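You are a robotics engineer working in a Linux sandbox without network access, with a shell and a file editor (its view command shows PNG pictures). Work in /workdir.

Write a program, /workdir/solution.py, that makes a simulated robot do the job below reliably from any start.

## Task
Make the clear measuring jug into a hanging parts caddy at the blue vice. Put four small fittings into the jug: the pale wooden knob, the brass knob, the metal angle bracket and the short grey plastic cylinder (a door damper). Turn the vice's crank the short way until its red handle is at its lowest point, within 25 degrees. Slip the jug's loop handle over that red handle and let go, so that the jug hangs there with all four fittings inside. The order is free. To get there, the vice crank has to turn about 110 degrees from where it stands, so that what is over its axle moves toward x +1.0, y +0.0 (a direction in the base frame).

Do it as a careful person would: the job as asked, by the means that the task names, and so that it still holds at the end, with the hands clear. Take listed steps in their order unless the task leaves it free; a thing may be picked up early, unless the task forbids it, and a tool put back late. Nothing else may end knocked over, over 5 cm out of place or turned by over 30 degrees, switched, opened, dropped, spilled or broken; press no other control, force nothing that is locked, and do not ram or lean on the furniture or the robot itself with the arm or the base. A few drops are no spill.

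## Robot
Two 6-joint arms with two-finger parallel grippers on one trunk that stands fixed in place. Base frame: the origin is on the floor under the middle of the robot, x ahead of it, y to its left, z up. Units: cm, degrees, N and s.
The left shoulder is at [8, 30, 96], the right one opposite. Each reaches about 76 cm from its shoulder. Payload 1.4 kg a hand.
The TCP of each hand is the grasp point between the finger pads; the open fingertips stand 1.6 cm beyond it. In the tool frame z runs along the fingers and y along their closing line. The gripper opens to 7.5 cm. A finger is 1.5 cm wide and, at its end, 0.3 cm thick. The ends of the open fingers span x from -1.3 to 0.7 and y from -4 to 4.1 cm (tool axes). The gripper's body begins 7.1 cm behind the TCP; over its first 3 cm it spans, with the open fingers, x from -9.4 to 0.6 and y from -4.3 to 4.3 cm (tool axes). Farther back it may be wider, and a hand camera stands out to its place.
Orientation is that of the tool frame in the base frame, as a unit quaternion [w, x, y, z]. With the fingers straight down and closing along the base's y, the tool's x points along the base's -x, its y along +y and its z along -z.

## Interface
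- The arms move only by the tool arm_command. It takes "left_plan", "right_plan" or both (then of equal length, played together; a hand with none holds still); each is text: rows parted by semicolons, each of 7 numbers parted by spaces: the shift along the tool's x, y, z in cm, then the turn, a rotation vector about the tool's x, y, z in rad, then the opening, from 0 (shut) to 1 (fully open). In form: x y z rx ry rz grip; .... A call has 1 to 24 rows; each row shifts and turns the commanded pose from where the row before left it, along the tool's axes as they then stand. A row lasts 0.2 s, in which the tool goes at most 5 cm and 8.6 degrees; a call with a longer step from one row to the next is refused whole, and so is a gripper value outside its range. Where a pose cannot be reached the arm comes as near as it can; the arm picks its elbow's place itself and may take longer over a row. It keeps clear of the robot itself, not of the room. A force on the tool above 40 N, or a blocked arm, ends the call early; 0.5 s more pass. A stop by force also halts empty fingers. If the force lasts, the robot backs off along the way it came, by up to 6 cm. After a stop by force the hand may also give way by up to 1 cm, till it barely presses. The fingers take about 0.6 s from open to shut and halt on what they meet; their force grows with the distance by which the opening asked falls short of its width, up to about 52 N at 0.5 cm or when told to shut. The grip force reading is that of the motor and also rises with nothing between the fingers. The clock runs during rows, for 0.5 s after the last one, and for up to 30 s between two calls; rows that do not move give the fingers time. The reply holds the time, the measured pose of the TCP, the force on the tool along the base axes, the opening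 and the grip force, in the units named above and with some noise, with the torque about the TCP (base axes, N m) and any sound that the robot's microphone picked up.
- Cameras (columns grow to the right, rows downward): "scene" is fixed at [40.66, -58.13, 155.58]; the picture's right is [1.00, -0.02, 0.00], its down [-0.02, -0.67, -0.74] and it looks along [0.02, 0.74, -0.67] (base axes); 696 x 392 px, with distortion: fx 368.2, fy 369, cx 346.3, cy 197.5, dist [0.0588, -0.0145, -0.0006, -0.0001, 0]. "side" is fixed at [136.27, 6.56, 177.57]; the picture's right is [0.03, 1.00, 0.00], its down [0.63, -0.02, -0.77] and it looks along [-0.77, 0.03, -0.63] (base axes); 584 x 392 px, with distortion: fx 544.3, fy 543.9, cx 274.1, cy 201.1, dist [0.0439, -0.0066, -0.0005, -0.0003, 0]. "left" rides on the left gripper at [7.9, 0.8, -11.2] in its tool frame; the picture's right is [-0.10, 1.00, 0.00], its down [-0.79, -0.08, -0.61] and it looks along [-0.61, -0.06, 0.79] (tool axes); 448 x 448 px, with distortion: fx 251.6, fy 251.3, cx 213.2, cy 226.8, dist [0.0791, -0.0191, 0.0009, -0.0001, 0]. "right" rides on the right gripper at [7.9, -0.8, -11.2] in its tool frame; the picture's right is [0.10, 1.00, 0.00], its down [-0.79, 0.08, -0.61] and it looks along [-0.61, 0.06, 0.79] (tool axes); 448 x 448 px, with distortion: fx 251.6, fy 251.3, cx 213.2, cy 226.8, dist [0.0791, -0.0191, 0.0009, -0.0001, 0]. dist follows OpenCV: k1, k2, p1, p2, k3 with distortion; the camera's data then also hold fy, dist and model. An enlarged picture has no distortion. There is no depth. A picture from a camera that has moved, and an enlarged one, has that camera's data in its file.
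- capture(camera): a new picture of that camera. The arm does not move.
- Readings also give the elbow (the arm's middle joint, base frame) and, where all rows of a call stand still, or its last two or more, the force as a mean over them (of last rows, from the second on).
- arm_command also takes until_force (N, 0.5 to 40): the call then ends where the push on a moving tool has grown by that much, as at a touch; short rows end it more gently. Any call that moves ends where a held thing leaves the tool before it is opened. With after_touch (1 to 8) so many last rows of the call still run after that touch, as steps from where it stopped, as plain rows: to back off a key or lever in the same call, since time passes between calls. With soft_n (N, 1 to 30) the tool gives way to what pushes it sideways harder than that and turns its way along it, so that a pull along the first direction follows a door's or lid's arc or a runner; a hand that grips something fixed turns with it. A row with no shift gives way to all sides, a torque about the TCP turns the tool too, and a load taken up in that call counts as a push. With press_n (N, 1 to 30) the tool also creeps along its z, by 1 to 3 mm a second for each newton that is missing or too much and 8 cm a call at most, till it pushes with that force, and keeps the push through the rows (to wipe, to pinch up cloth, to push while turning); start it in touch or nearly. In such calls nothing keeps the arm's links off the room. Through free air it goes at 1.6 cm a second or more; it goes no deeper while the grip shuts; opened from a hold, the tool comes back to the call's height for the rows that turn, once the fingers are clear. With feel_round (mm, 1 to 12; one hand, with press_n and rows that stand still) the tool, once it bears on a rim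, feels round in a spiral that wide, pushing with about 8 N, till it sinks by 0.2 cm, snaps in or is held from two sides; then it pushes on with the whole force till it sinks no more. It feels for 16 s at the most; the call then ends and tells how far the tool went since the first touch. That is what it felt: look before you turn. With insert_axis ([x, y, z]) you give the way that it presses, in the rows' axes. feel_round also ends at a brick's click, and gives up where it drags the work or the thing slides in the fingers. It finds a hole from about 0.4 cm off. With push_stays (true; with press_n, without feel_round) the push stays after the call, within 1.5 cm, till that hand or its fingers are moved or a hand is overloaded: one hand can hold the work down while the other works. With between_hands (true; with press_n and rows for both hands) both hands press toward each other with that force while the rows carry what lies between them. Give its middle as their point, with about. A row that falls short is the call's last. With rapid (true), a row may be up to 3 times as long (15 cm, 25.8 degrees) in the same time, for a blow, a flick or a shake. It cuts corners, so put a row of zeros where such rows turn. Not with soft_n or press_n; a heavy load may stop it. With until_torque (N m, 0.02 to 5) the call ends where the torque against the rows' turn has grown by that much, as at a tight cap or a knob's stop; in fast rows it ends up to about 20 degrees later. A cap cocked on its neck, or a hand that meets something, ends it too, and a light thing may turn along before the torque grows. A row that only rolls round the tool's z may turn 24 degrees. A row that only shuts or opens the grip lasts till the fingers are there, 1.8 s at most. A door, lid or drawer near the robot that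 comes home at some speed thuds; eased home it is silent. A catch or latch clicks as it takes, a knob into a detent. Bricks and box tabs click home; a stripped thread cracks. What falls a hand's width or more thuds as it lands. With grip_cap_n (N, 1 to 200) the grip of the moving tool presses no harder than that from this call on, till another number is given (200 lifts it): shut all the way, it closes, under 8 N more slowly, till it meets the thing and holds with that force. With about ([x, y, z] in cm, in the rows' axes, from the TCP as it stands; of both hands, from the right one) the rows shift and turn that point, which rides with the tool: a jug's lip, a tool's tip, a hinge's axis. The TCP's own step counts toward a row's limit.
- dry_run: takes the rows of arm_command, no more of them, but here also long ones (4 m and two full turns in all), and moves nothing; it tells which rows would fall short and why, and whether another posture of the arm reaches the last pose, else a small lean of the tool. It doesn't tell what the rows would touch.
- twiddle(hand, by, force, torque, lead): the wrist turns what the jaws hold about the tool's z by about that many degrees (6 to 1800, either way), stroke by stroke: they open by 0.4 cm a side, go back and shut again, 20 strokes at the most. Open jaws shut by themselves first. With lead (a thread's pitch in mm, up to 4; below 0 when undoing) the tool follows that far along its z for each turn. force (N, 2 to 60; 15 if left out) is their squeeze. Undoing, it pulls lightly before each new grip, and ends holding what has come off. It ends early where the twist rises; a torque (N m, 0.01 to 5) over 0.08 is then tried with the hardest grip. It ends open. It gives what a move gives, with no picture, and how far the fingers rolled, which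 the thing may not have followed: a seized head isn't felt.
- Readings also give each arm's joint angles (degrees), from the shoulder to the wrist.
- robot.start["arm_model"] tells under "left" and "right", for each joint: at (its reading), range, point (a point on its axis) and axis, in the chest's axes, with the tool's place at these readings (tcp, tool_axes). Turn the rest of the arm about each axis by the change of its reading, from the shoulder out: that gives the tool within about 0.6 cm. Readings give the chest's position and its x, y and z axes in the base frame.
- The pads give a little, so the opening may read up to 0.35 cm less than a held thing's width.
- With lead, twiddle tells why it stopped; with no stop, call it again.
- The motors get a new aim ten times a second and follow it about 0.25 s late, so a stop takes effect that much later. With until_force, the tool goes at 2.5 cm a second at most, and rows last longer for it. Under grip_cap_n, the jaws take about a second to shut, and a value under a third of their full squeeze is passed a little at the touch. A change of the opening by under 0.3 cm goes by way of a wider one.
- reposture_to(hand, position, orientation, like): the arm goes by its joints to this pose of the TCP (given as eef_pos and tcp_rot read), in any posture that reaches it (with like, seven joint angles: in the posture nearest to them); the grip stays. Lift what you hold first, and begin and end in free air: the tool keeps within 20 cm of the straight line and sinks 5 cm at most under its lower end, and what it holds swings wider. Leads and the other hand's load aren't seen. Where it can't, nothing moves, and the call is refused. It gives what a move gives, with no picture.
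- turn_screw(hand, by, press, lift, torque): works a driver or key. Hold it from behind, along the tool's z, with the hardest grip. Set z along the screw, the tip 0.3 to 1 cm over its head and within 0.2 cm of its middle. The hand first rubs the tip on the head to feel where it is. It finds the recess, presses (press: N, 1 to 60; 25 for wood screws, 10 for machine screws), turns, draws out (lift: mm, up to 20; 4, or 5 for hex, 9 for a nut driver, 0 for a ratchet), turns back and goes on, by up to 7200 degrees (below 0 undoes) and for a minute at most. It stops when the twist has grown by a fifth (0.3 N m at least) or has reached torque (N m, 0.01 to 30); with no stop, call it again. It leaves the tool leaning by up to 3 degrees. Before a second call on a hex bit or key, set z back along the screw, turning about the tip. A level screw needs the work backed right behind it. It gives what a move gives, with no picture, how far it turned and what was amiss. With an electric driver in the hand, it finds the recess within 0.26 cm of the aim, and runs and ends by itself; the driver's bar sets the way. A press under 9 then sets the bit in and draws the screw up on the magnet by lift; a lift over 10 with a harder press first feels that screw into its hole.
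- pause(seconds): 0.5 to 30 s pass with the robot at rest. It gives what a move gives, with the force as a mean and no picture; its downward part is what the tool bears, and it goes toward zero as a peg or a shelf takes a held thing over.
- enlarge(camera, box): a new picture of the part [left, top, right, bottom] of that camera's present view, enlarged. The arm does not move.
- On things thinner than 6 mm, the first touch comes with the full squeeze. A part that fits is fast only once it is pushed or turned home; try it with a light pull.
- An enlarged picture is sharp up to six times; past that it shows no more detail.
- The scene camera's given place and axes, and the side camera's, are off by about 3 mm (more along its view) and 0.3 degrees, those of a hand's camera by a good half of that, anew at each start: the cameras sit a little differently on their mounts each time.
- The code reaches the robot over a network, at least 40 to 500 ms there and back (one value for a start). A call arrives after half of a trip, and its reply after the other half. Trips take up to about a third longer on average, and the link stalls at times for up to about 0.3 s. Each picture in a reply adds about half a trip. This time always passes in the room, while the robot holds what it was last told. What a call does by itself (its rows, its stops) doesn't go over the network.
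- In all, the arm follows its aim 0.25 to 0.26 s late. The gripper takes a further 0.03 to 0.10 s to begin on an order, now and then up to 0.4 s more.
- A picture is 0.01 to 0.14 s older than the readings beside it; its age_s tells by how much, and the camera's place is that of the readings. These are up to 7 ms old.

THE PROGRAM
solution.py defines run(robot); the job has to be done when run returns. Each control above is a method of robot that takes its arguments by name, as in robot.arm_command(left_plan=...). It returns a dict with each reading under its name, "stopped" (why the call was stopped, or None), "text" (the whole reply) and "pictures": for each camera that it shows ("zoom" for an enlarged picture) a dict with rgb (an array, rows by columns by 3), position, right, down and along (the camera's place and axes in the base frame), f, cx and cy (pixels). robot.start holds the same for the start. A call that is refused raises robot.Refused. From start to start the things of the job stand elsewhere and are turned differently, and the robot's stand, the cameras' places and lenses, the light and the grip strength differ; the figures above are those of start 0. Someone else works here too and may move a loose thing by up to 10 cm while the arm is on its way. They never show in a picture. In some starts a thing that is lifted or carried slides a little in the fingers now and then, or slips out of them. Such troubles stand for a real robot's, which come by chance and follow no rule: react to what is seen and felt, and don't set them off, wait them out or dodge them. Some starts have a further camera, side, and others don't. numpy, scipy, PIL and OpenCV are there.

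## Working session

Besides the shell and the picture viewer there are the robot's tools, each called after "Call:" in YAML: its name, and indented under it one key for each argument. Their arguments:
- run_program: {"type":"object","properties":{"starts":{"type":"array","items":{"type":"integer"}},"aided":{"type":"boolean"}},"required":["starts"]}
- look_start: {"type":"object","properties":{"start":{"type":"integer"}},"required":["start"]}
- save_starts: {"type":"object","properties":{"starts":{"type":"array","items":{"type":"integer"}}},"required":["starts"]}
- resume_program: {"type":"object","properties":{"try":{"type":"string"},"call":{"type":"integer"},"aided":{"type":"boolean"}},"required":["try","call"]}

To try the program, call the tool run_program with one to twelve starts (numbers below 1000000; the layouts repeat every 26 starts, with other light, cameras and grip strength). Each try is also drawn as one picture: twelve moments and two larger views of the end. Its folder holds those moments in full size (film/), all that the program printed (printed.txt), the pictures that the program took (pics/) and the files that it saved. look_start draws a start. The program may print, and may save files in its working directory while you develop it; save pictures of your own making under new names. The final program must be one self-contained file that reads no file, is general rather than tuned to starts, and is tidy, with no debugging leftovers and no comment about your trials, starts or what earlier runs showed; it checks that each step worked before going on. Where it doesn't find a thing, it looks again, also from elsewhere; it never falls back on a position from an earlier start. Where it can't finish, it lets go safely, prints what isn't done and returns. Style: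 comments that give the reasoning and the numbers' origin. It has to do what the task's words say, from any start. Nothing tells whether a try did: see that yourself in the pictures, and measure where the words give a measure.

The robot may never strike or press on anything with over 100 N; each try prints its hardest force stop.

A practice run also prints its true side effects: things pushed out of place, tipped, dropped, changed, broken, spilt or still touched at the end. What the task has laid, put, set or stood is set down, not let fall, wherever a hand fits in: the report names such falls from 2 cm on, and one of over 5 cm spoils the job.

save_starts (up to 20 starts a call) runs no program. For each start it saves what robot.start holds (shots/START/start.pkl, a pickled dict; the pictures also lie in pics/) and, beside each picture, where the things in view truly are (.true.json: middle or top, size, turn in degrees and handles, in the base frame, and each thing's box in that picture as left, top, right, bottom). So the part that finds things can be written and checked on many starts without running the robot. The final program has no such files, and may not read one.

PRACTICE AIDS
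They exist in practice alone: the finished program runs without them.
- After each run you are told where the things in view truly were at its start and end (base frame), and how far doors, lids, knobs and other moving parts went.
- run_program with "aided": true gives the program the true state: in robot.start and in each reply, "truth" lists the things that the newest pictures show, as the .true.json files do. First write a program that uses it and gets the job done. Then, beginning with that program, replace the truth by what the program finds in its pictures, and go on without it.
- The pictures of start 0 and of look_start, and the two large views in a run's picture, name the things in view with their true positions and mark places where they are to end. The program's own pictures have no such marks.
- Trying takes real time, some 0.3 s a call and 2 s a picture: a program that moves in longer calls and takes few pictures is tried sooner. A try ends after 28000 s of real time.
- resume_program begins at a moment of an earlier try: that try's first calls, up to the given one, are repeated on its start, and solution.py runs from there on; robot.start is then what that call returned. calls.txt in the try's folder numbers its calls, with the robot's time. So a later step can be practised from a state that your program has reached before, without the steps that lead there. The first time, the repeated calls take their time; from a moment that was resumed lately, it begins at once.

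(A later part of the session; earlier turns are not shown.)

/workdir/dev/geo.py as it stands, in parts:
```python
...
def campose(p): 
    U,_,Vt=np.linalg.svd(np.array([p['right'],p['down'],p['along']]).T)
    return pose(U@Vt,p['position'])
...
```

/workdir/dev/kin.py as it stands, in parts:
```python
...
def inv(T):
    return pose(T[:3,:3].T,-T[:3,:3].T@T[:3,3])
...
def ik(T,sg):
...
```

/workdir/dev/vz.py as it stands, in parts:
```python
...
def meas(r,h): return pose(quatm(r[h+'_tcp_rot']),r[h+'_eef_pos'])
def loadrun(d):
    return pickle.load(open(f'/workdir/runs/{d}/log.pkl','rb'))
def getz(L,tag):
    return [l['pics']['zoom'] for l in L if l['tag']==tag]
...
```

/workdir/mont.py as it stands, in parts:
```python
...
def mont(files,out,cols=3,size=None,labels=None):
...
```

```bash
cd /workdir && cat dev/t5.py dev/t6.py dev/e1.py dev/t3.py; ls start0/pics; cat shots/5/pics/000_scene.true.json | head -c 3000; python3 - <<'E'
import pickle
d=pickle.load(open('/workdir/shots/5/start.pkl','rb'))
print({k:v for k,v in d.items() if k not in('pictures',)})
print({k:v for k,v in d['pictures']['left'].items() if k!='rgb'})
E
```

```text
from geo import *
from scipy.optimize import least_squares
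VP,views,hv=pickle.load(open('vp2.pkl','rb'))
def models(name,x,v):
    q=ik(v['M'],1);M=v['M'];fr=frames(q,1)
    if name=='joint': return fk(q+x[:6],1)
    if name=='joint+base': T=fk(q+x[:6],1);T[:3,3]+=x[6:9];return T
    if name=='joint+mount': return fk(q+x[:6],1)@pose(rotv(x[9:12]*.01),x[6:9])
    if name=='joint+base+mount': T=fk(q+x[:6],1)@pose(rotv(x[9:12]*.01),x[6:9]);T[:3,3]+=x[12:15];return T
    if name=='baserot': return pose(rotv(x[:3]*.01)@M[:3,:3],M[:3,3]+x[3:6])
    if name=='toolrot': return pose(M[:3,:3]@rotv(x[:3]*.01),M[:3,3]+x[3:6])
    if name=='wristrot': W=fr[4][:3,:3];return pose(W@rotv(x[:3]*.01)@W.T@M[:3,:3],M[:3,3]+x[3:6])
    if name=='jointrot+base': return pose(fk(q+x[:6],1)[:3,:3],M[:3,3]+x[6:9])
    if name=='jointscale': T=fk(q+x[:6],1);return pose(T[:3,:3],M[:3,3]+x[6]*(T[:3,3]-M[:3,3])+x[7:10])
for name,n in (('joint',6),('joint+base',9),('joint+mount',12),('joint+base+mount',15),('baserot',6),('toolrot',6),('wristrot',6),('jointrot+base',9),('jointscale',10)):
    print(name)
    for d in ('006_start10','006_start16','006_start4','006_start7'):
        vs=[v for v in hv if v['d']==d and v['qual']>.75]
        def f(x):
            o=[]
            for v in vs:
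                T=models(name,x,v);o+=[*(T[:3,3]-v['true'][:3,3]),*(np.degrees(logr(T[:3,:3]@v['true'][:3,:3].T))*.4)]
            return np.r_[o,.02*x]
        s=least_squares(f,np.zeros(n));r=s.fun[:-n].reshape(-1,6)
        print('  ',d,'rms',np.sqrt((r**2).mean(0))*[1,1,1,2.5,2.5,2.5],'x',s.x)
from geo import *
VP,views,hv=pickle.load(open('vp2.pkl','rb'));S=vice_solids(VP)
views=[v for v in views if v['d']!='17']+[v for v in hv if v['qual']>.75]
ST={d:startof(loadrun(d)) for d in set(v['d'] for v in views)}
def knob(g): return [lathe([(g.r0,0),(g.r1,g.z0),(g.r1,g.z1),(g.r2,g.z2)],2),lathe([(g.r3,g.z2-.3),(g.r3,g.z3)],2)]
def damper(g): return [box(g.x0,g.x1,-g.w,g.w,0,g.h,.25),lathe([(g.r,g.x1-.2),(g.r,g.x2)],0,(0,0,g.z),12)]
def bracket(g): return [box(g.x0,g.x1,-g.w,g.w,0,g.t),box(g.x0,g.x0+g.t2,-g.w,g.w,0,g.h)]
for name,fn,par in (('door knob',knob,dict(r0=1.55,r1=1.7,z0=.2,z1=.55,r2=.65,z2=1.4,r3=.65,z3=2.6)),('door damper',damper,dict(x0=-3.1,x1=1.3,x2=3.1,w=.78,h=1.4,r=.35,z=.7)),('angle bracket',bracket,dict(x0=-2,x1=2,w=1.5,t=.2,t2=.2,h=4))):
    mk=lambda p:[np.array(a,float) for a in fn(type('o',(),p))]
    for rng in (5,4,3,3,2,2,2):
        pts=mk(par);sol=[Solid(a,50) for a in pts];keys=list(par);off=np.cumsum([0]+[len(a) for a in pts])
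        dP=[np.concatenate([(a-b)/1e-3 for a,b in zip(mk({**par,k:par[k]+1e-3}),pts)]) for k in keys]
        H=np.eye(len(keys))/.1**2;g=np.zeros(len(keys));ims=[]
        for v in views:
            st=ST[v['d']]
            for t in st['things']:
                if t['name']!=name: continue
                O=inv(st['V'])@pose(rz(t['yaw']),[*t['centre'][:2],86]);C=inv(O)@v['C'];p=v['p']
                e=edges(sol,C[:3,3],.15);vis=~hidden(app(O,e['P']),v['C'][:3,3],S[:11]);e={k:a[vis] for k,a in e.items()}
                if len(e['P'])<30: continue
                try: ok,z,nn,w=observe(p,v['F'],C,e,rng,v['T'],v['fing'])
                except cv2.error: continue
                if ok.mean()<.9: continue
                e={k:a[ok] for k,a in e.items()};f=lambda P:((pix(p,app(inv(C),P))-z)*nn).sum(1);r=f(e['P'])
                Jm=np.stack([(f(e['P']+1e-3*(D[off[e['k']]+e['a']]*(1-e['t'][:,None])+D[off[e['k']]+e['b']]*e['t'][:,None]))-r)/1e-3 for D in dP],1)
                W=w/(1+r**2)/8;H+=Jm.T@(Jm*W[:,None]);g+=Jm.T@(W*r)
                if rng==2:
                    c=(pix(p,app(inv(C),[0,0,1.3]))*4).astype(int);im=draw(p,C,e['P'][::2],k=4);im=cv2.copyMakeBorder(im,170,170,170,170,0)[c[1]:c[1]+340,c[0]:c[0]+340];ims.append(im)
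        x=-np.linalg.solve(H,g);par={k:par[k]+d for k,d in zip(keys,x)}
    print(name,{k:round(float(a),2) for k,a in par.items()})
    cv2.imwrite('/tmp/x.png',ims[0]);mont(ims[::max(1,len(ims)//12)][:12],f'/tmp/{name[-4:]}.png',6)
mont(['/tmp/knob.png','/tmp/mper.png','/tmp/cket.png'],'/workdir/v/a.png',1)
def run(robot):
    b=Bot(robot);h='left'
    c=b.thing('vice crank');V=pose(rz(math.degrees(math.atan2(c['axis'][1],c['axis'][0]))-90),[*c['pivot'][:2],86])
    things=list(b.truth);b.log.append(dict(tag='start',things=things,V=V))
    j=b.thing('measuring jug');J=np.array(j['centre'])-1.5*rz(j['yaw'])[:,0]
    T=b.cmd[h].copy();T[:3,3]-=T[:3,0]*-3;T[2,3]=97;b.go(h,T)
    b.go(h,pose(aim(0,35),[30,32,106]),joint=True)
    for cam in ('scene','side'):
        b.zoom(cam,app(V,[0,8,6]),13,'vice');b.zoom(cam,J,11,'jug');b.zoom(cam,app(V,[-9,19,1]),13,'bits')
    rng=np.random.default_rng(int(J[0]*100))
    n=0
    while n<14:
        P=app(V,[rng.uniform(-24,-10),rng.uniform(-8,30),rng.uniform(17,22)])
        az=math.degrees(math.atan2(P[1]-30,P[0]-6))+rng.uniform(-35,35)
        T=pose(aim(az,rng.uniform(10,45),rng.uniform(-50,50)),P)
        if margin(T,1)<5: continue
        cam=app(T,[7.9,.8,-11.2]);d=T[:3,:3].T@unit(app(V,[-3,10,4])-cam)
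        if d@unit([-.2,0,1])<.88: continue
        b.go(h,T,joint=True);b.grip(h,1);print(b.err(h));b.note(robot.enlarge(camera=h,box=[0,0,448,448]),'tour');n+=1
    b.save()
from geo import *
S=vice_solids(VP);views=[]
for d in ('006_start10','006_start16','006_start4','006_start7'):
    L=loadrun(d);V=startof(L)['V']
    for l in L:
        if l['tag'] in('zoom scene vice','zoom side vice','zoom scene bits','zoom side bits'):
            p=l['pics']['zoom'];views.append(dict(p=p,C0=inv(V)@campose(p),T=None,fing=None,d=d))
for n in ('004','005','009','010'):
    p=loadpic(f'/workdir/runs/003_start17/pics/{n}_zoom.png');views.append(dict(p=p,C0=inv(pose(np.eye(3),[61,-2.2,86]))@campose(p),T=None,fing=None,d='17'))
for v in views:
    v['F']=features(v['p']['rgb']);v['C'],q=fitcam(v['p'],v['F'],v['C0'],S,(16,12,8,6,4),sig=(.4,.3));print(v['d'],q)
def bundle(views,VP,rng):
    keys=list(VP);S=vice_solids(VP);pts=vice_pts(VP);K=len(keys)
    dP=[]
    for k in keys:
        w=dict(VP);w[k]+=1e-3;dP.append([(a-b)/1e-3 for a,b in zip(vice_pts(w),pts)])
    n=K+6*len(views);H=np.zeros((n,n));g=np.zeros(n);H[:K,:K]+=np.eye(K)/.5**2
    for i,v in enumerate(views):
        p=v['p'];C=v['C'];e=vice_edges(S,C[:3,3],.4);ok,z,nn,w=observe(p,v['F'],C,e,rng,v['T'],v['fing']);e={k:a[ok] for k,a in e.items()}
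        f=lambda x,P:((pix(p,app(inv(C@delta(x)),P))-z)*nn).sum(1)
        r=f(np.zeros(6),e['P']);Jc=np.stack([(f(1e-5*d,e['P'])-r)/1e-5 for d in np.eye(6)],1)
        off=np.cumsum([0]+[len(a) for a in pts]);Js=[]
        for k in range(K):
            D=np.concatenate(dP[k]);D=D[off[e['k']]+e['a']]*(1-e['t'][:,None])+D[off[e['k']]+e['b']]*e['t'][:,None]
            Js.append((f(np.zeros(6),e['P']+1e-3*D)-r)/1e-3)
        Jm=np.hstack([np.stack(Js,1),Jc]);sc=max(1,rng/3);W=w/(1+(r/sc)**2)/sc**2/8;ix=np.r_[0:K,K+6*i:K+6*i+6]
        H[np.ix_(ix,ix)]+=Jm.T@(Jm*W[:,None]);g[ix]+=Jm.T@(W*r)
        D=inv(v['C0'])@C;x0=np.r_[D[:3,3],logr(D[:3,:3])];pr=np.array([1/.3]*3+[57.3/.25]*3 if v['T'] is None else [1/3]*3+[57.3/10]*3)**2
        H[ix[K:],ix[K:]]+=pr;g[ix[K:]]+=pr*x0
    x=-np.linalg.solve(H,g)
    for i,v in enumerate(views): v['C']=v['C']@delta(x[K+6*i:K+6*i+6])
    return {k:VP[k]+x[j] for j,k in enumerate(keys)}
for rng in (14,12,10,10,8,8,6,6,5,4,4,3,3): VP=bundle(views,VP,rng)
print({k:round(float(v),2) for k,v in VP.items()});pickle.dump((VP,views),open('vp.pkl','wb'))
S=vice_solids(VP)
mont([draw(v['p'],v['C'],vice_edges(S,v['C'][:3,3],.3)['P']) for v in [views[i] for i in (0,2,4,8,10,-1)]],'/workdir/v/a.png',2,1000)
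000_left.json
000_left.png
000_right.json
000_right.png
000_scene.json
000_scene.png
000_side.json
000_side.png
{"time_s": 0.0, "things": [{"name": "door knob", "centre": [49.6, 6.0, 87.3], "size": [3.4, 3.4, 2.6], "yaw": 90.0, "tilt": 0, "foot_top_z": [86.0, 88.6], "box": [345, 236, 360, 250]}, {"name": "measuring jug", "centre": [65.3, 33.5, 93.2], "size": [17.3, 12.0, 14.5], "yaw": 15.0, "tilt": 0, "foot_top_z": [86.0, 100.5], "handles": [[73.1, 35.6, 94.0]], "box": [368, 102, 429, 168]}, {"name": "angle bracket", "centre": [51.3, 12.1, 88.0], "size": [4.0, 3.0, 4.0], "yaw": 73.0, "tilt": 0, "foot_top_z": [86.0, 90.0], "box": [349, 215, 363, 230]}, {"name": "door damper", "centre": [50.0, 16.7, 86.7], "size": [6.2, 1.6, 1.4], "yaw": -180.0, "tilt": 0, "foot_top_z": [86.0, 87.4], "box": [336, 202, 361, 211]}, {"name": "door knob", "centre": [49.6, 21.5, 87.3], "size": [3.4, 3.4, 2.6], "yaw": 90.0, "tilt": 0, "foot_top_z": [86.0, 88.6], "box": [338, 185, 351, 198]}, {"name": "vice crank", "centre": [62.4, -5.1, 91.7], "handles": [[66.6, -7.7, 93.3]], "moves": "turns", "axis": [0.0, 1.0, 0.0], "pivot": [61.0, -2.2, 91.2], "now": 70.0, "shut_open": [-900.0, 1350.0], "box": [383, 254, 452, 289]}, {"name": "vice jaw", "centre": [61.0, 3.9, 95.4], "moves": "slides", "axis": [0.0, 1.0, 0.0], "now": 0.16, "shut_open": [-2.0, 3.0], "box": [377, 203, 435, 255]}, {"name": "bar handle", "centre": [70.3, 22.0, 69.5], "size": [19.0, 1.6, 3.2], "yaw": 33.0, "tilt": 0, "foot_top_z": [67.9, 71.1]}]}{'stopped': None, 'text': 't: 0.0\nleft_eef_pos: [39.7, 30.0, 88.57]\nleft_tcp_rot: [0.0, 0.004, 1.0, 0.004]\nleft_contact_force: [-0.1, 0.4, -0.7]\nleft_moment: [0.03, -0.01, 0.01]\nleft_opening: 7.51\nleft_grasp_force: 0.0\nleft_joint angles: [0.3, 26.7, 0.0, 93.2, 60.1, 90.4, -0.3]\nleft_elbow: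 [19.9, 29.91, 119.6]\nright_eef_pos: [39.68, -30.08, 88.43]\nright_tcp_rot: [0.0, 0.0, 1.0, 0.003]\nright_contact_force: [-0.3, -0.3, -0.8]\nright_moment: [0.02, -0.02, -0.02]\nright_opening: 7.51\nright_grasp_force: 0.0\nright_joint angles: [-0.3, 26.8, 0.0, 93.4, 59.9, 89.7, -0.3]\nright_elbow: [19.91, -30.1, 119.6]\nchest position: [-0.01, -0.0, 96.01]\nchest axes: [[1.0, 0.0, 0.0], [0.0, 1.0, 0.0], [0.0, 0.0, 1.0]]', 't': 0.0, 'left_eef_pos': [39.7, 30.0, 88.57], 'left_tcp_rot': [0.0, 0.004, 1.0, 0.004], 'left_contact_force': [-0.1, 0.4, -0.7], 'left_moment': [0.03, -0.01, 0.01], 'left_opening': 7.51, 'left_grasp_force': 0.0, 'left_joint angles': [0.3, 26.7, 0.0, 93.2, 60.1, 90.4, -0.3], 'left_elbow': [19.9, 29.91, 119.6], 'right_eef_pos': [39.68, -30.08, 88.43], 'right_tcp_rot': [0.0, 0.0, 1.0, 0.003], 'right_contact_force': [-0.3, -0.3, -0.8], 'right_moment': [0.02, -0.02, -0.02], 'right_opening': 7.51, 'right_grasp_force': 0.0, 'right_joint angles': [-0.3, 26.8, 0.0, 93.4, 59.9, 89.7, -0.3], 'right_elbow': [19.91, -30.1, 119.6], 'chest position': [-0.01, -0.0, 96.01], 'chest axes': [[1.0, 0.0, 0.0], [0.0, 1.0, 0.0], [0.0, 0.0, 1.0]], 'arm_model': {'left': {'at': [0.27, 26.68, 0.0, 93.2, 60.12, 90.41, -0.27], 'range': [[-148.0, 173.0], [-88.0, 118.0], [0.0, 0.0], [2.0, 175.0], [-88.0, 88.0], [2.0, 178.0], [-118.0, 118.0]], 'point': [[6.0, 30.0, -4.09], [8.0, 29.99, 0.0], [8.0, 29.99, 0.0], [19.85, 29.93, 23.59], [44.08, 29.82, 16.59], [48.03, 29.8, 9.19], [44.08, 29.84, 5.66]], 'axis': [[0.0, 0.0, -1.0], [0.0048, 1.0, 0.0], [0.0, 0.0, 0.0], [0.0048, 1.0, 0.0], [0.0048, 1.0, 0.0], [1.0, -0.0048, 0.0], [0.0, -0.0071, 1.0]], 'slides': [False, False, False, False, False, False, False], 'tcp': [39.69, 29.98, -7.44], 'tool_axes': [[-1.0, 0.0095, 0.0], [0.0095, 0.9999, 0.0071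], [0.0, 0.0071, -1.0]]}, 'right': {'at': [-0.26, 26.78, 0.0, 93.36, 59.88, 89.67, -0.27], 'range': [[-148.0, 173.0], [-88.0, 118.0], [0.0, 0.0], [2.0, 175.0], [-88.0, 88.0], [2.0, 178.0], [-118.0, 118.0]], 'point': [[6.0, -30.0, -4.09], [8.0, -30.01, 0.0], [8.0, -30.01, 0.0], [19.89, -30.06, 23.57], [44.09, -30.17, 16.46], [48.04, -30.19, 9.05], [44.09, -30.15, 5.53]], 'axis': [[0.0, 0.0, 1.0], [0.0045, 1.0, 0.0], [0.0, 0.0, 0.0], [0.0045, 1.0, 0.0], [0.0045, 1.0, 0.0], [-1.0, 0.0045, 0.0004], [-0.0004, 0.0058, -1.0]], 'slides': [False, False, False, False, False, False, False], 'tcp': [39.68, -30.08, -7.57], 'tool_axes': [[-1.0, -0.0002, 0.0004], [-0.0002, 1.0, 0.0058], [-0.0004, 0.0058, -1.0]]}}}
{'position': array([31.74, 30.76, 99.81]), 'right': array([0.1087, 0.994 , 0.0069]), 'down': array([ 0.786 , -0.0901,  0.6115]), 'along': array([ 0.6085, -0.061 , -0.7912]), 'f': 251.6, 'cx': 213.2, 'cy': 226.8, 'fy': 251.3, 'dist': array([ 0.0791, -0.0191,  0.0009, -0.0001,  0.    ]), 'model': 'radial', 'age_s': 0.024}
```

View /workdir/start0/pics/000_scene.png

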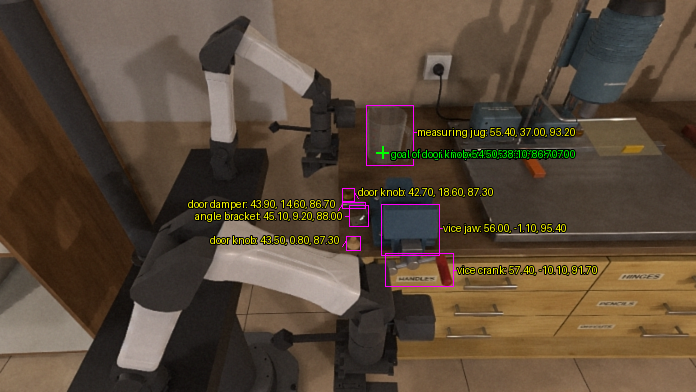

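View /workdir/runs/005_start9/film.png

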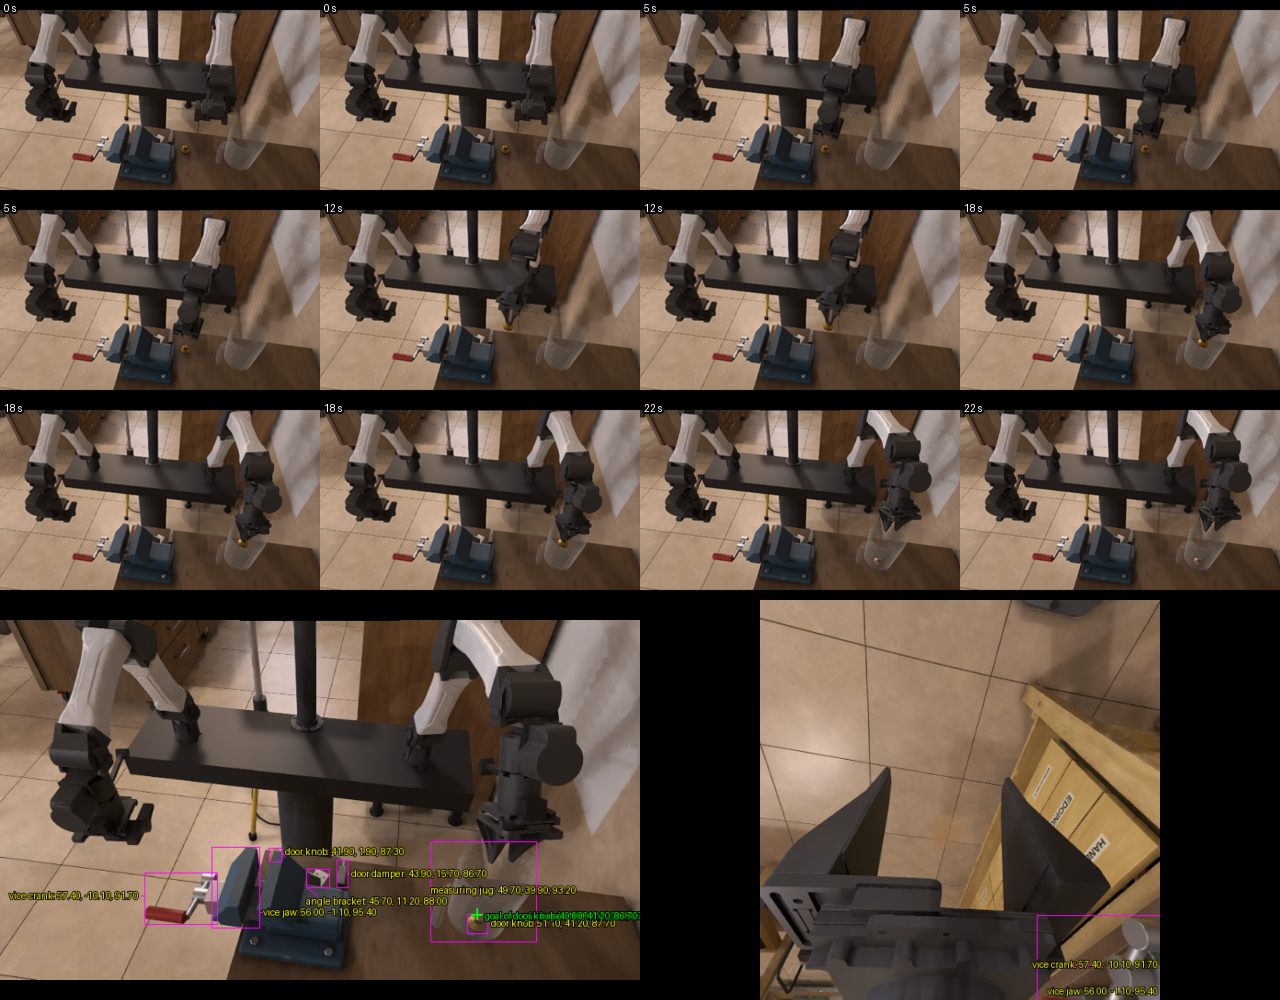

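```bash
cd /workdir/dev && cat > /tmp/q.py <<'E'
import sys;sys.path.insert(0,'/workdir/dev')
from geo import *
L=loadrun('006_start7')
for l in L[:9]:
    if l['pics']:
        p=l['pics']['zoom'];print(l['tag'],{k:v for k,v in p.items() if k!='rgb'},p['rgb'].shape) if 'scene' in l['tag'] else None
prev=None
for d in ('006_start7','006_start4'):
  L=loadrun(d)
  for l in L:
    if l['tag']=='tour':
        p=l['pics']['zoom'];M=meas(l['last'],'left');K=inv(M)@campose(p)
        qc=ik(l['cmd']['left'],1);qm=ik(M,1)
        print(K[:3,3],K[:3,2],round(p['f']),round(p['cx']),round(p['cy']),'e',qc-qm,'dir',np.round(qc-prev) if prev is not None else '');prev=qc
E
python3 /tmp/q.py; python3 - <<'E'
import sys;sys.path.insert(0,'/workdir/dev')
from geo import *
ims=[]
for d in ('006_start7','006_start4','006_start10','006_start16'):
    L=loadrun(d);z=getz(L,'tour')
    ims+=[z[i]['rgb'][:,:,::-1] for i in (1,5,9)]
mont(ims,'/workdir/v/a.png',4,448)
E
```

```text
Traceback (most recent call last):
  File "/tmp/q.py", line 5, in <module>
    if l['pics']:
       ~^^^^^^^^
KeyError: 'pics'
```

View /workdir/v/a.png

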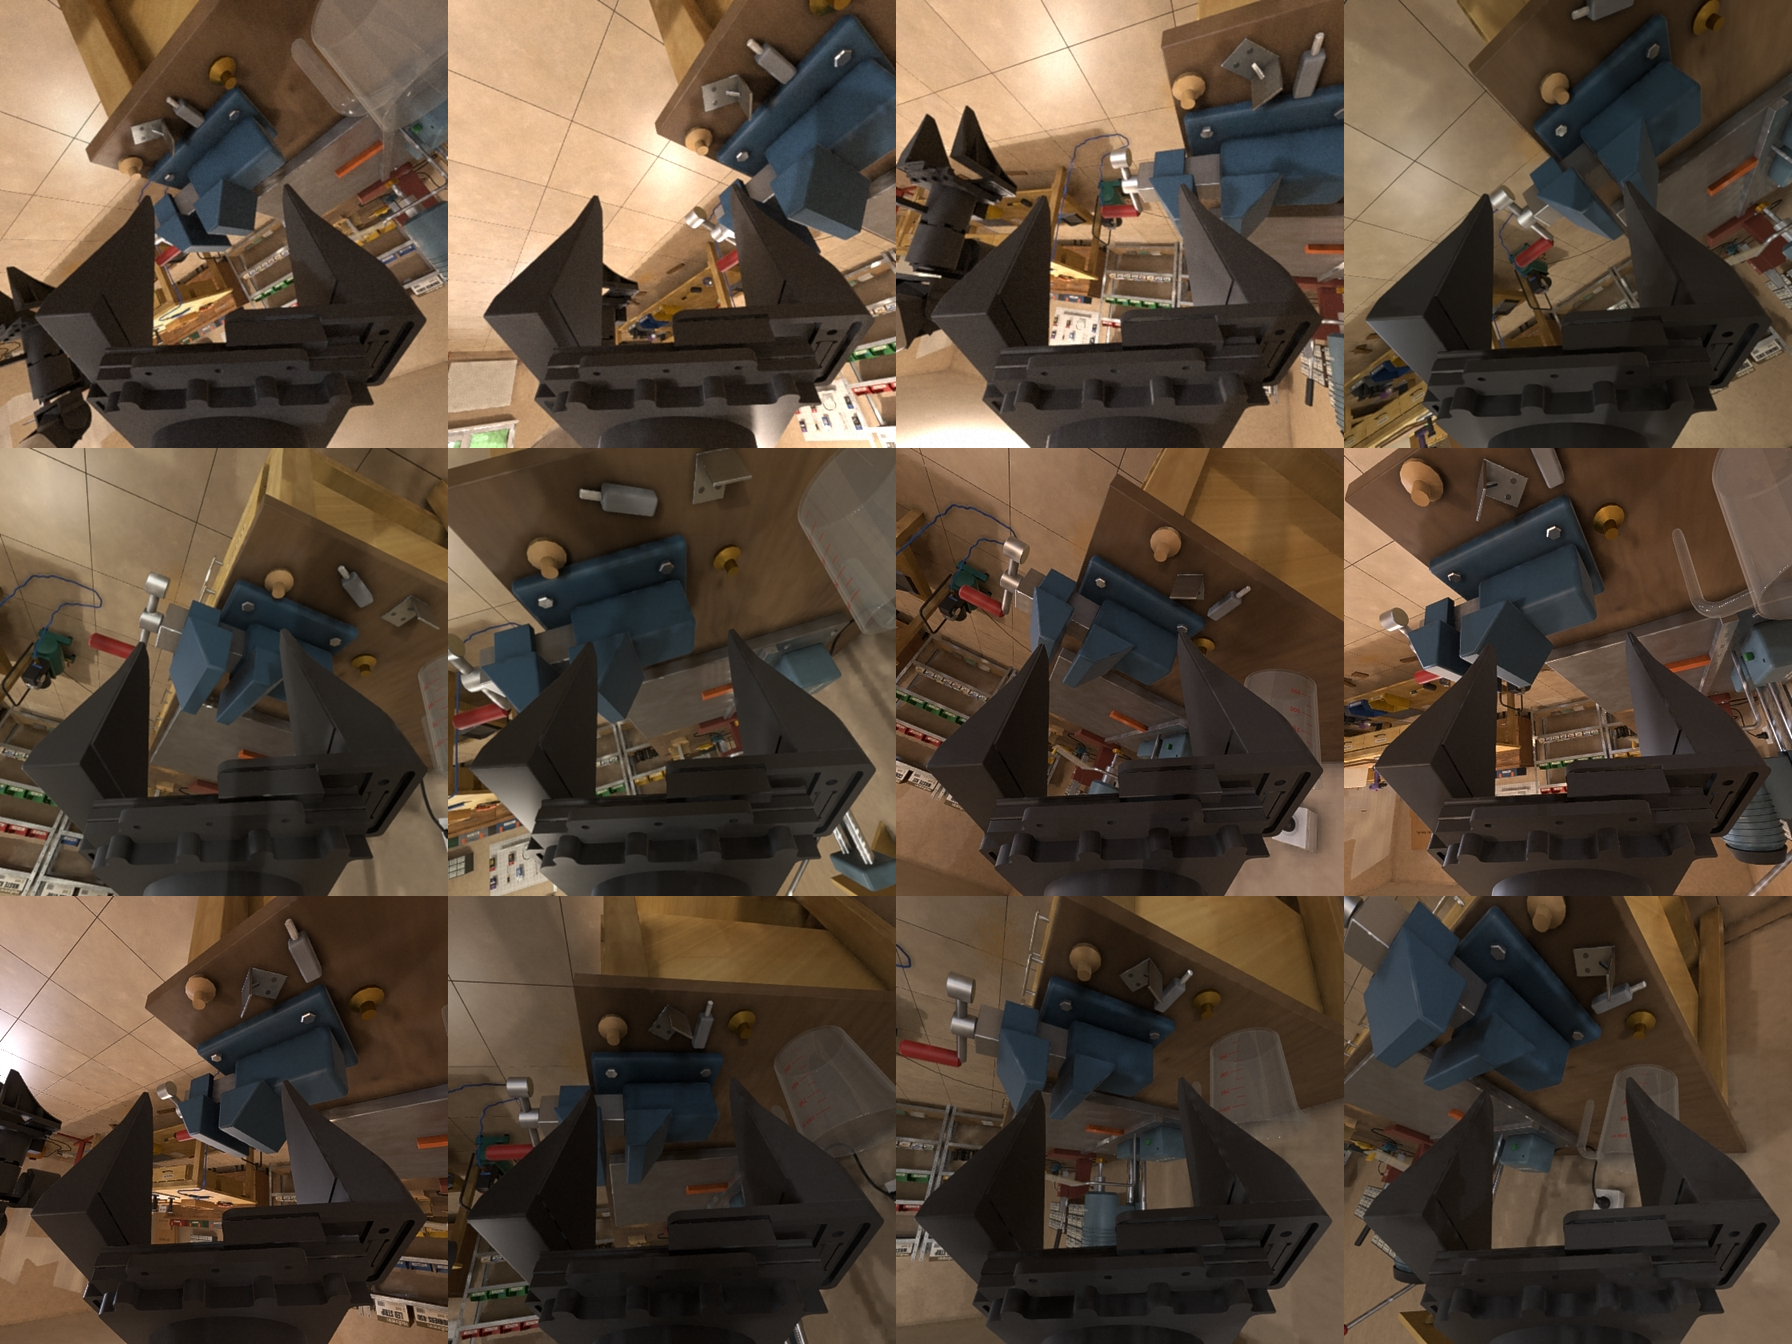

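```bash
cd /workdir/dev && sed -i "s/if l\['pics'\]:/if l.get('pics'):/" /tmp/q.py && python3 /tmp/q.py
```

```text
zoom scene vice {'position': array([ 78.53, -67.45, 186.43]), 'right': array([0.89, 0.45, 0.  ]), 'down': array([ 0.34, -0.67, -0.66]), 'along': array([-0.29,  0.59, -0.76]), 'f': 1766.9, 'cx': 193.3, 'cy': 73.3, 'age_s': 0.111} (390, 696, 3)
zoom scene jug {'position': array([ 78.53, -67.45, 186.43]), 'right': array([0.89, 0.45, 0.  ]), 'down': array([ 0.34, -0.67, -0.66]), 'along': array([-0.29,  0.59, -0.76]), 'f': 2430.6, 'cx': -48.0, 'cy': 466.7, 'age_s': 0.14} (390, 696, 3)
zoom scene bits {'position': array([ 78.53, -67.45, 186.43]), 'right': array([0.89, 0.45, 0.  ]), 'down': array([ 0.34, -0.67, -0.66]), 'along': array([-0.29,  0.59, -0.76]), 'f': 1973.9, 'cx': 238.2, 'cy': 181.2, 'age_s': 0.126} (390, 696, 3)
[  7.84   0.83 -11.22] [-0.61 -0.06  0.79] 263 214 227 e [ 0.1   0.8  -0.75  0.31  0.23 -0.18] dir 
[  7.87   0.81 -11.24] [-0.61 -0.06  0.79] 263 214 227 e [ 0.43 -0.33  0.25 -0.06  0.65  0.37] dir [ 13. -29.  40. -22.  25.  11.]
[  7.84   0.76 -11.21] [-0.61 -0.06  0.79] 263 214 227 e [ 0.23  0.65 -0.77 -0.28 -0.14  0.39] dir [  9.  10.  -4. -18. -12.  30.]
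[  7.89   0.84 -11.19] [-0.61 -0.06  0.79] 263 214 227 e [-0.26 -0.37  0.44 -0.11 -0.41 -0.13] dir [-23. -16.  15.   1. -14. -53.]
[  7.88   0.84 -11.26] [-0.61 -0.06  0.79] 263 214 227 e [ 0.22  0.6  -0.66  0.47  0.32  0.  ] dir [ 17.  26. -28.   9.   3.   0.]
[  7.85   0.85 -11.21] [-0.61 -0.06  0.79] 263 214 227 e [-0.29  0.44 -0.21 -0.02  0.09  0.11] dir [ -3.   5. -13.  24.   1.  15.]
[  7.81   0.77 -11.25] [-0.61 -0.06  0.79] 263 214 227 e [-0.28 -0.33  0.23 -0.34 -0.22  0.12] dir [-16. -11.  14. -16.  -2.  56.]
[  7.92   0.79 -11.21] [-0.61 -0.06  0.79] 263 214 227 e [-0.29  0.16 -0.05 -0.1  -0.44 -0.44] dir [ -7.   2.  -2.   1. -17. -93.]
[  7.82   0.77 -11.24] [-0.61 -0.06  0.79] 263 214 227 e [ 0.13  0.44 -0.2   0.12  0.4   0.22] dir [ 12.  20. -24.  11.  22.  84.]
[  7.83   0.79 -11.23] [-0.61 -0.06  0.79] 263 214 227 e [ 0.15 -0.42  0.02 -0.18  0.53 -0.15] dir [ 15. -17.  23. -16.   2.  -7.]
[  7.92   0.83 -11.22] [-0.61 -0.06  0.79] 263 214 227 e [-0.25  0.63 -0.57 -0.05 -0.16 -0.26] dir [ -8.   4.  -4.  -2. -20. -89.]
[  7.86   0.79 -11.19] [-0.61 -0.06  0.79] 263 214 227 e [-0.34 -0.79  0.53 -0.01  0.11  0.07] dir [-15.  -3.   3.   3.   7.  84.]
[  7.86   0.77 -11.26] [-0.61 -0.06  0.79] 263 214 227 e [ 0.09  0.36 -0.2   0.04 -0.48 -0.11] dir [  5.   4. -10.   9. -18. -16.]
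[  7.79   0.8  -11.21] [-0.61 -0.06  0.79] 263 214 227 e [-0.05 -0.2   0.39 -0.29  0.31 -0.35] dir [ -9. -28.  35.  -9.  28. -21.]
[  7.92   0.74 -11.27] [-0.61 -0.06  0.79] 263 214 227 e [-0.16  0.67 -0.83  0.34 -0.45  0.17] dir [-20.   9. -13.   8. -11.   8.]
[  7.92   0.79 -11.28] [-0.61 -0.06  0.79] 263 214 227 e [ 0.13 -0.14  0.04 -0.22  0.51 -0.05] dir [  0. -17.  17.  -5.  15. -30.]
[  7.91   0.75 -11.28] [-0.61 -0.06  0.79] 263 214 227 e [ 0.31 -0.1   0.26 -0.29  0.03  0.29] dir [-25.  -6.   5.  -0. -23. -25.]
[  7.94   0.74 -11.24] [-0.61 -0.06  0.79] 263 214 227 e [-0.2  -0.1  -0.04  0.2   0.21 -0.02] dir [ 42.  14. -19.  20.  20.  59.]
[  7.93   0.77 -11.27] [-0.61 -0.06  0.79] 263 214 227 e [ 0.26  0.7  -1.35  0.38 -0.29  0.13] dir [-28.  11.  -4. -13. -27.  -4.]
[  7.91   0.82 -11.26] [-0.61 -0.06  0.79] 263 214 227 e [ 0.1   0.18 -1.22  0.94  0.51  0.52] dir [-1. -3. -2.  8. 12. 17.]
[  7.91   0.77 -11.3 ] [-0.61 -0.06  0.79] 263 214 227 e [-0.08  0.05 -0.05 -0.4   0.28 -0.57] dir [ 16. -12.  20. -29.  25. -28.]
[  7.91   0.73 -11.28] [-0.61 -0.06  0.79] 263 214 227 e [-0.14  0.58 -0.7   0.32 -0.11 -0.28] dir [ -6.   5.  -6.   1. -17.  -5.]
[  7.95   0.77 -11.28] [-0.61 -0.06  0.79] 263 214 227 e [ 0.27 -0.2   0.12 -0.1   0.45  0.53] dir [ 20. -14.  17.  -2.  18.  35.]
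[  7.94   0.74 -11.27] [-0.61 -0.06  0.79] 263 214 227 e [-0.22  0.06 -0.59  0.49 -0.36 -0.42] dir [-45.  18. -15.   2. -22. -49.]
[  7.89   0.8  -11.3 ] [-0.61 -0.06  0.79] 263 214 227 e [ 0.35 -0.51 -0.47  0.35  0.49  0.26] dir [ 7. -3. -4.  4. 16. 57.]
[  7.92   0.73 -11.25] [-0.61 -0.06  0.79] 263 214 227 e [ 0.18  0.55  0.47 -0.46 -0.24 -0.36] dir [  9.   1.   4.  -1. -15. -28.]
[  7.95   0.76 -11.27] [-0.61 -0.06  0.79] 263 214 227 e [-0.31 -0.57  0.88  0.31 -0.54 -0.46] dir [ -6. -10.   2.   8.  -8. -23.]
[  7.92   0.73 -11.25] [-0.61 -0.06  0.79] 263 214 227 e [ 0.47 -0.04 -0.49  0.56  0.45  0.47] dir [ 16.   5. -11.  20.   8.  11.]
```

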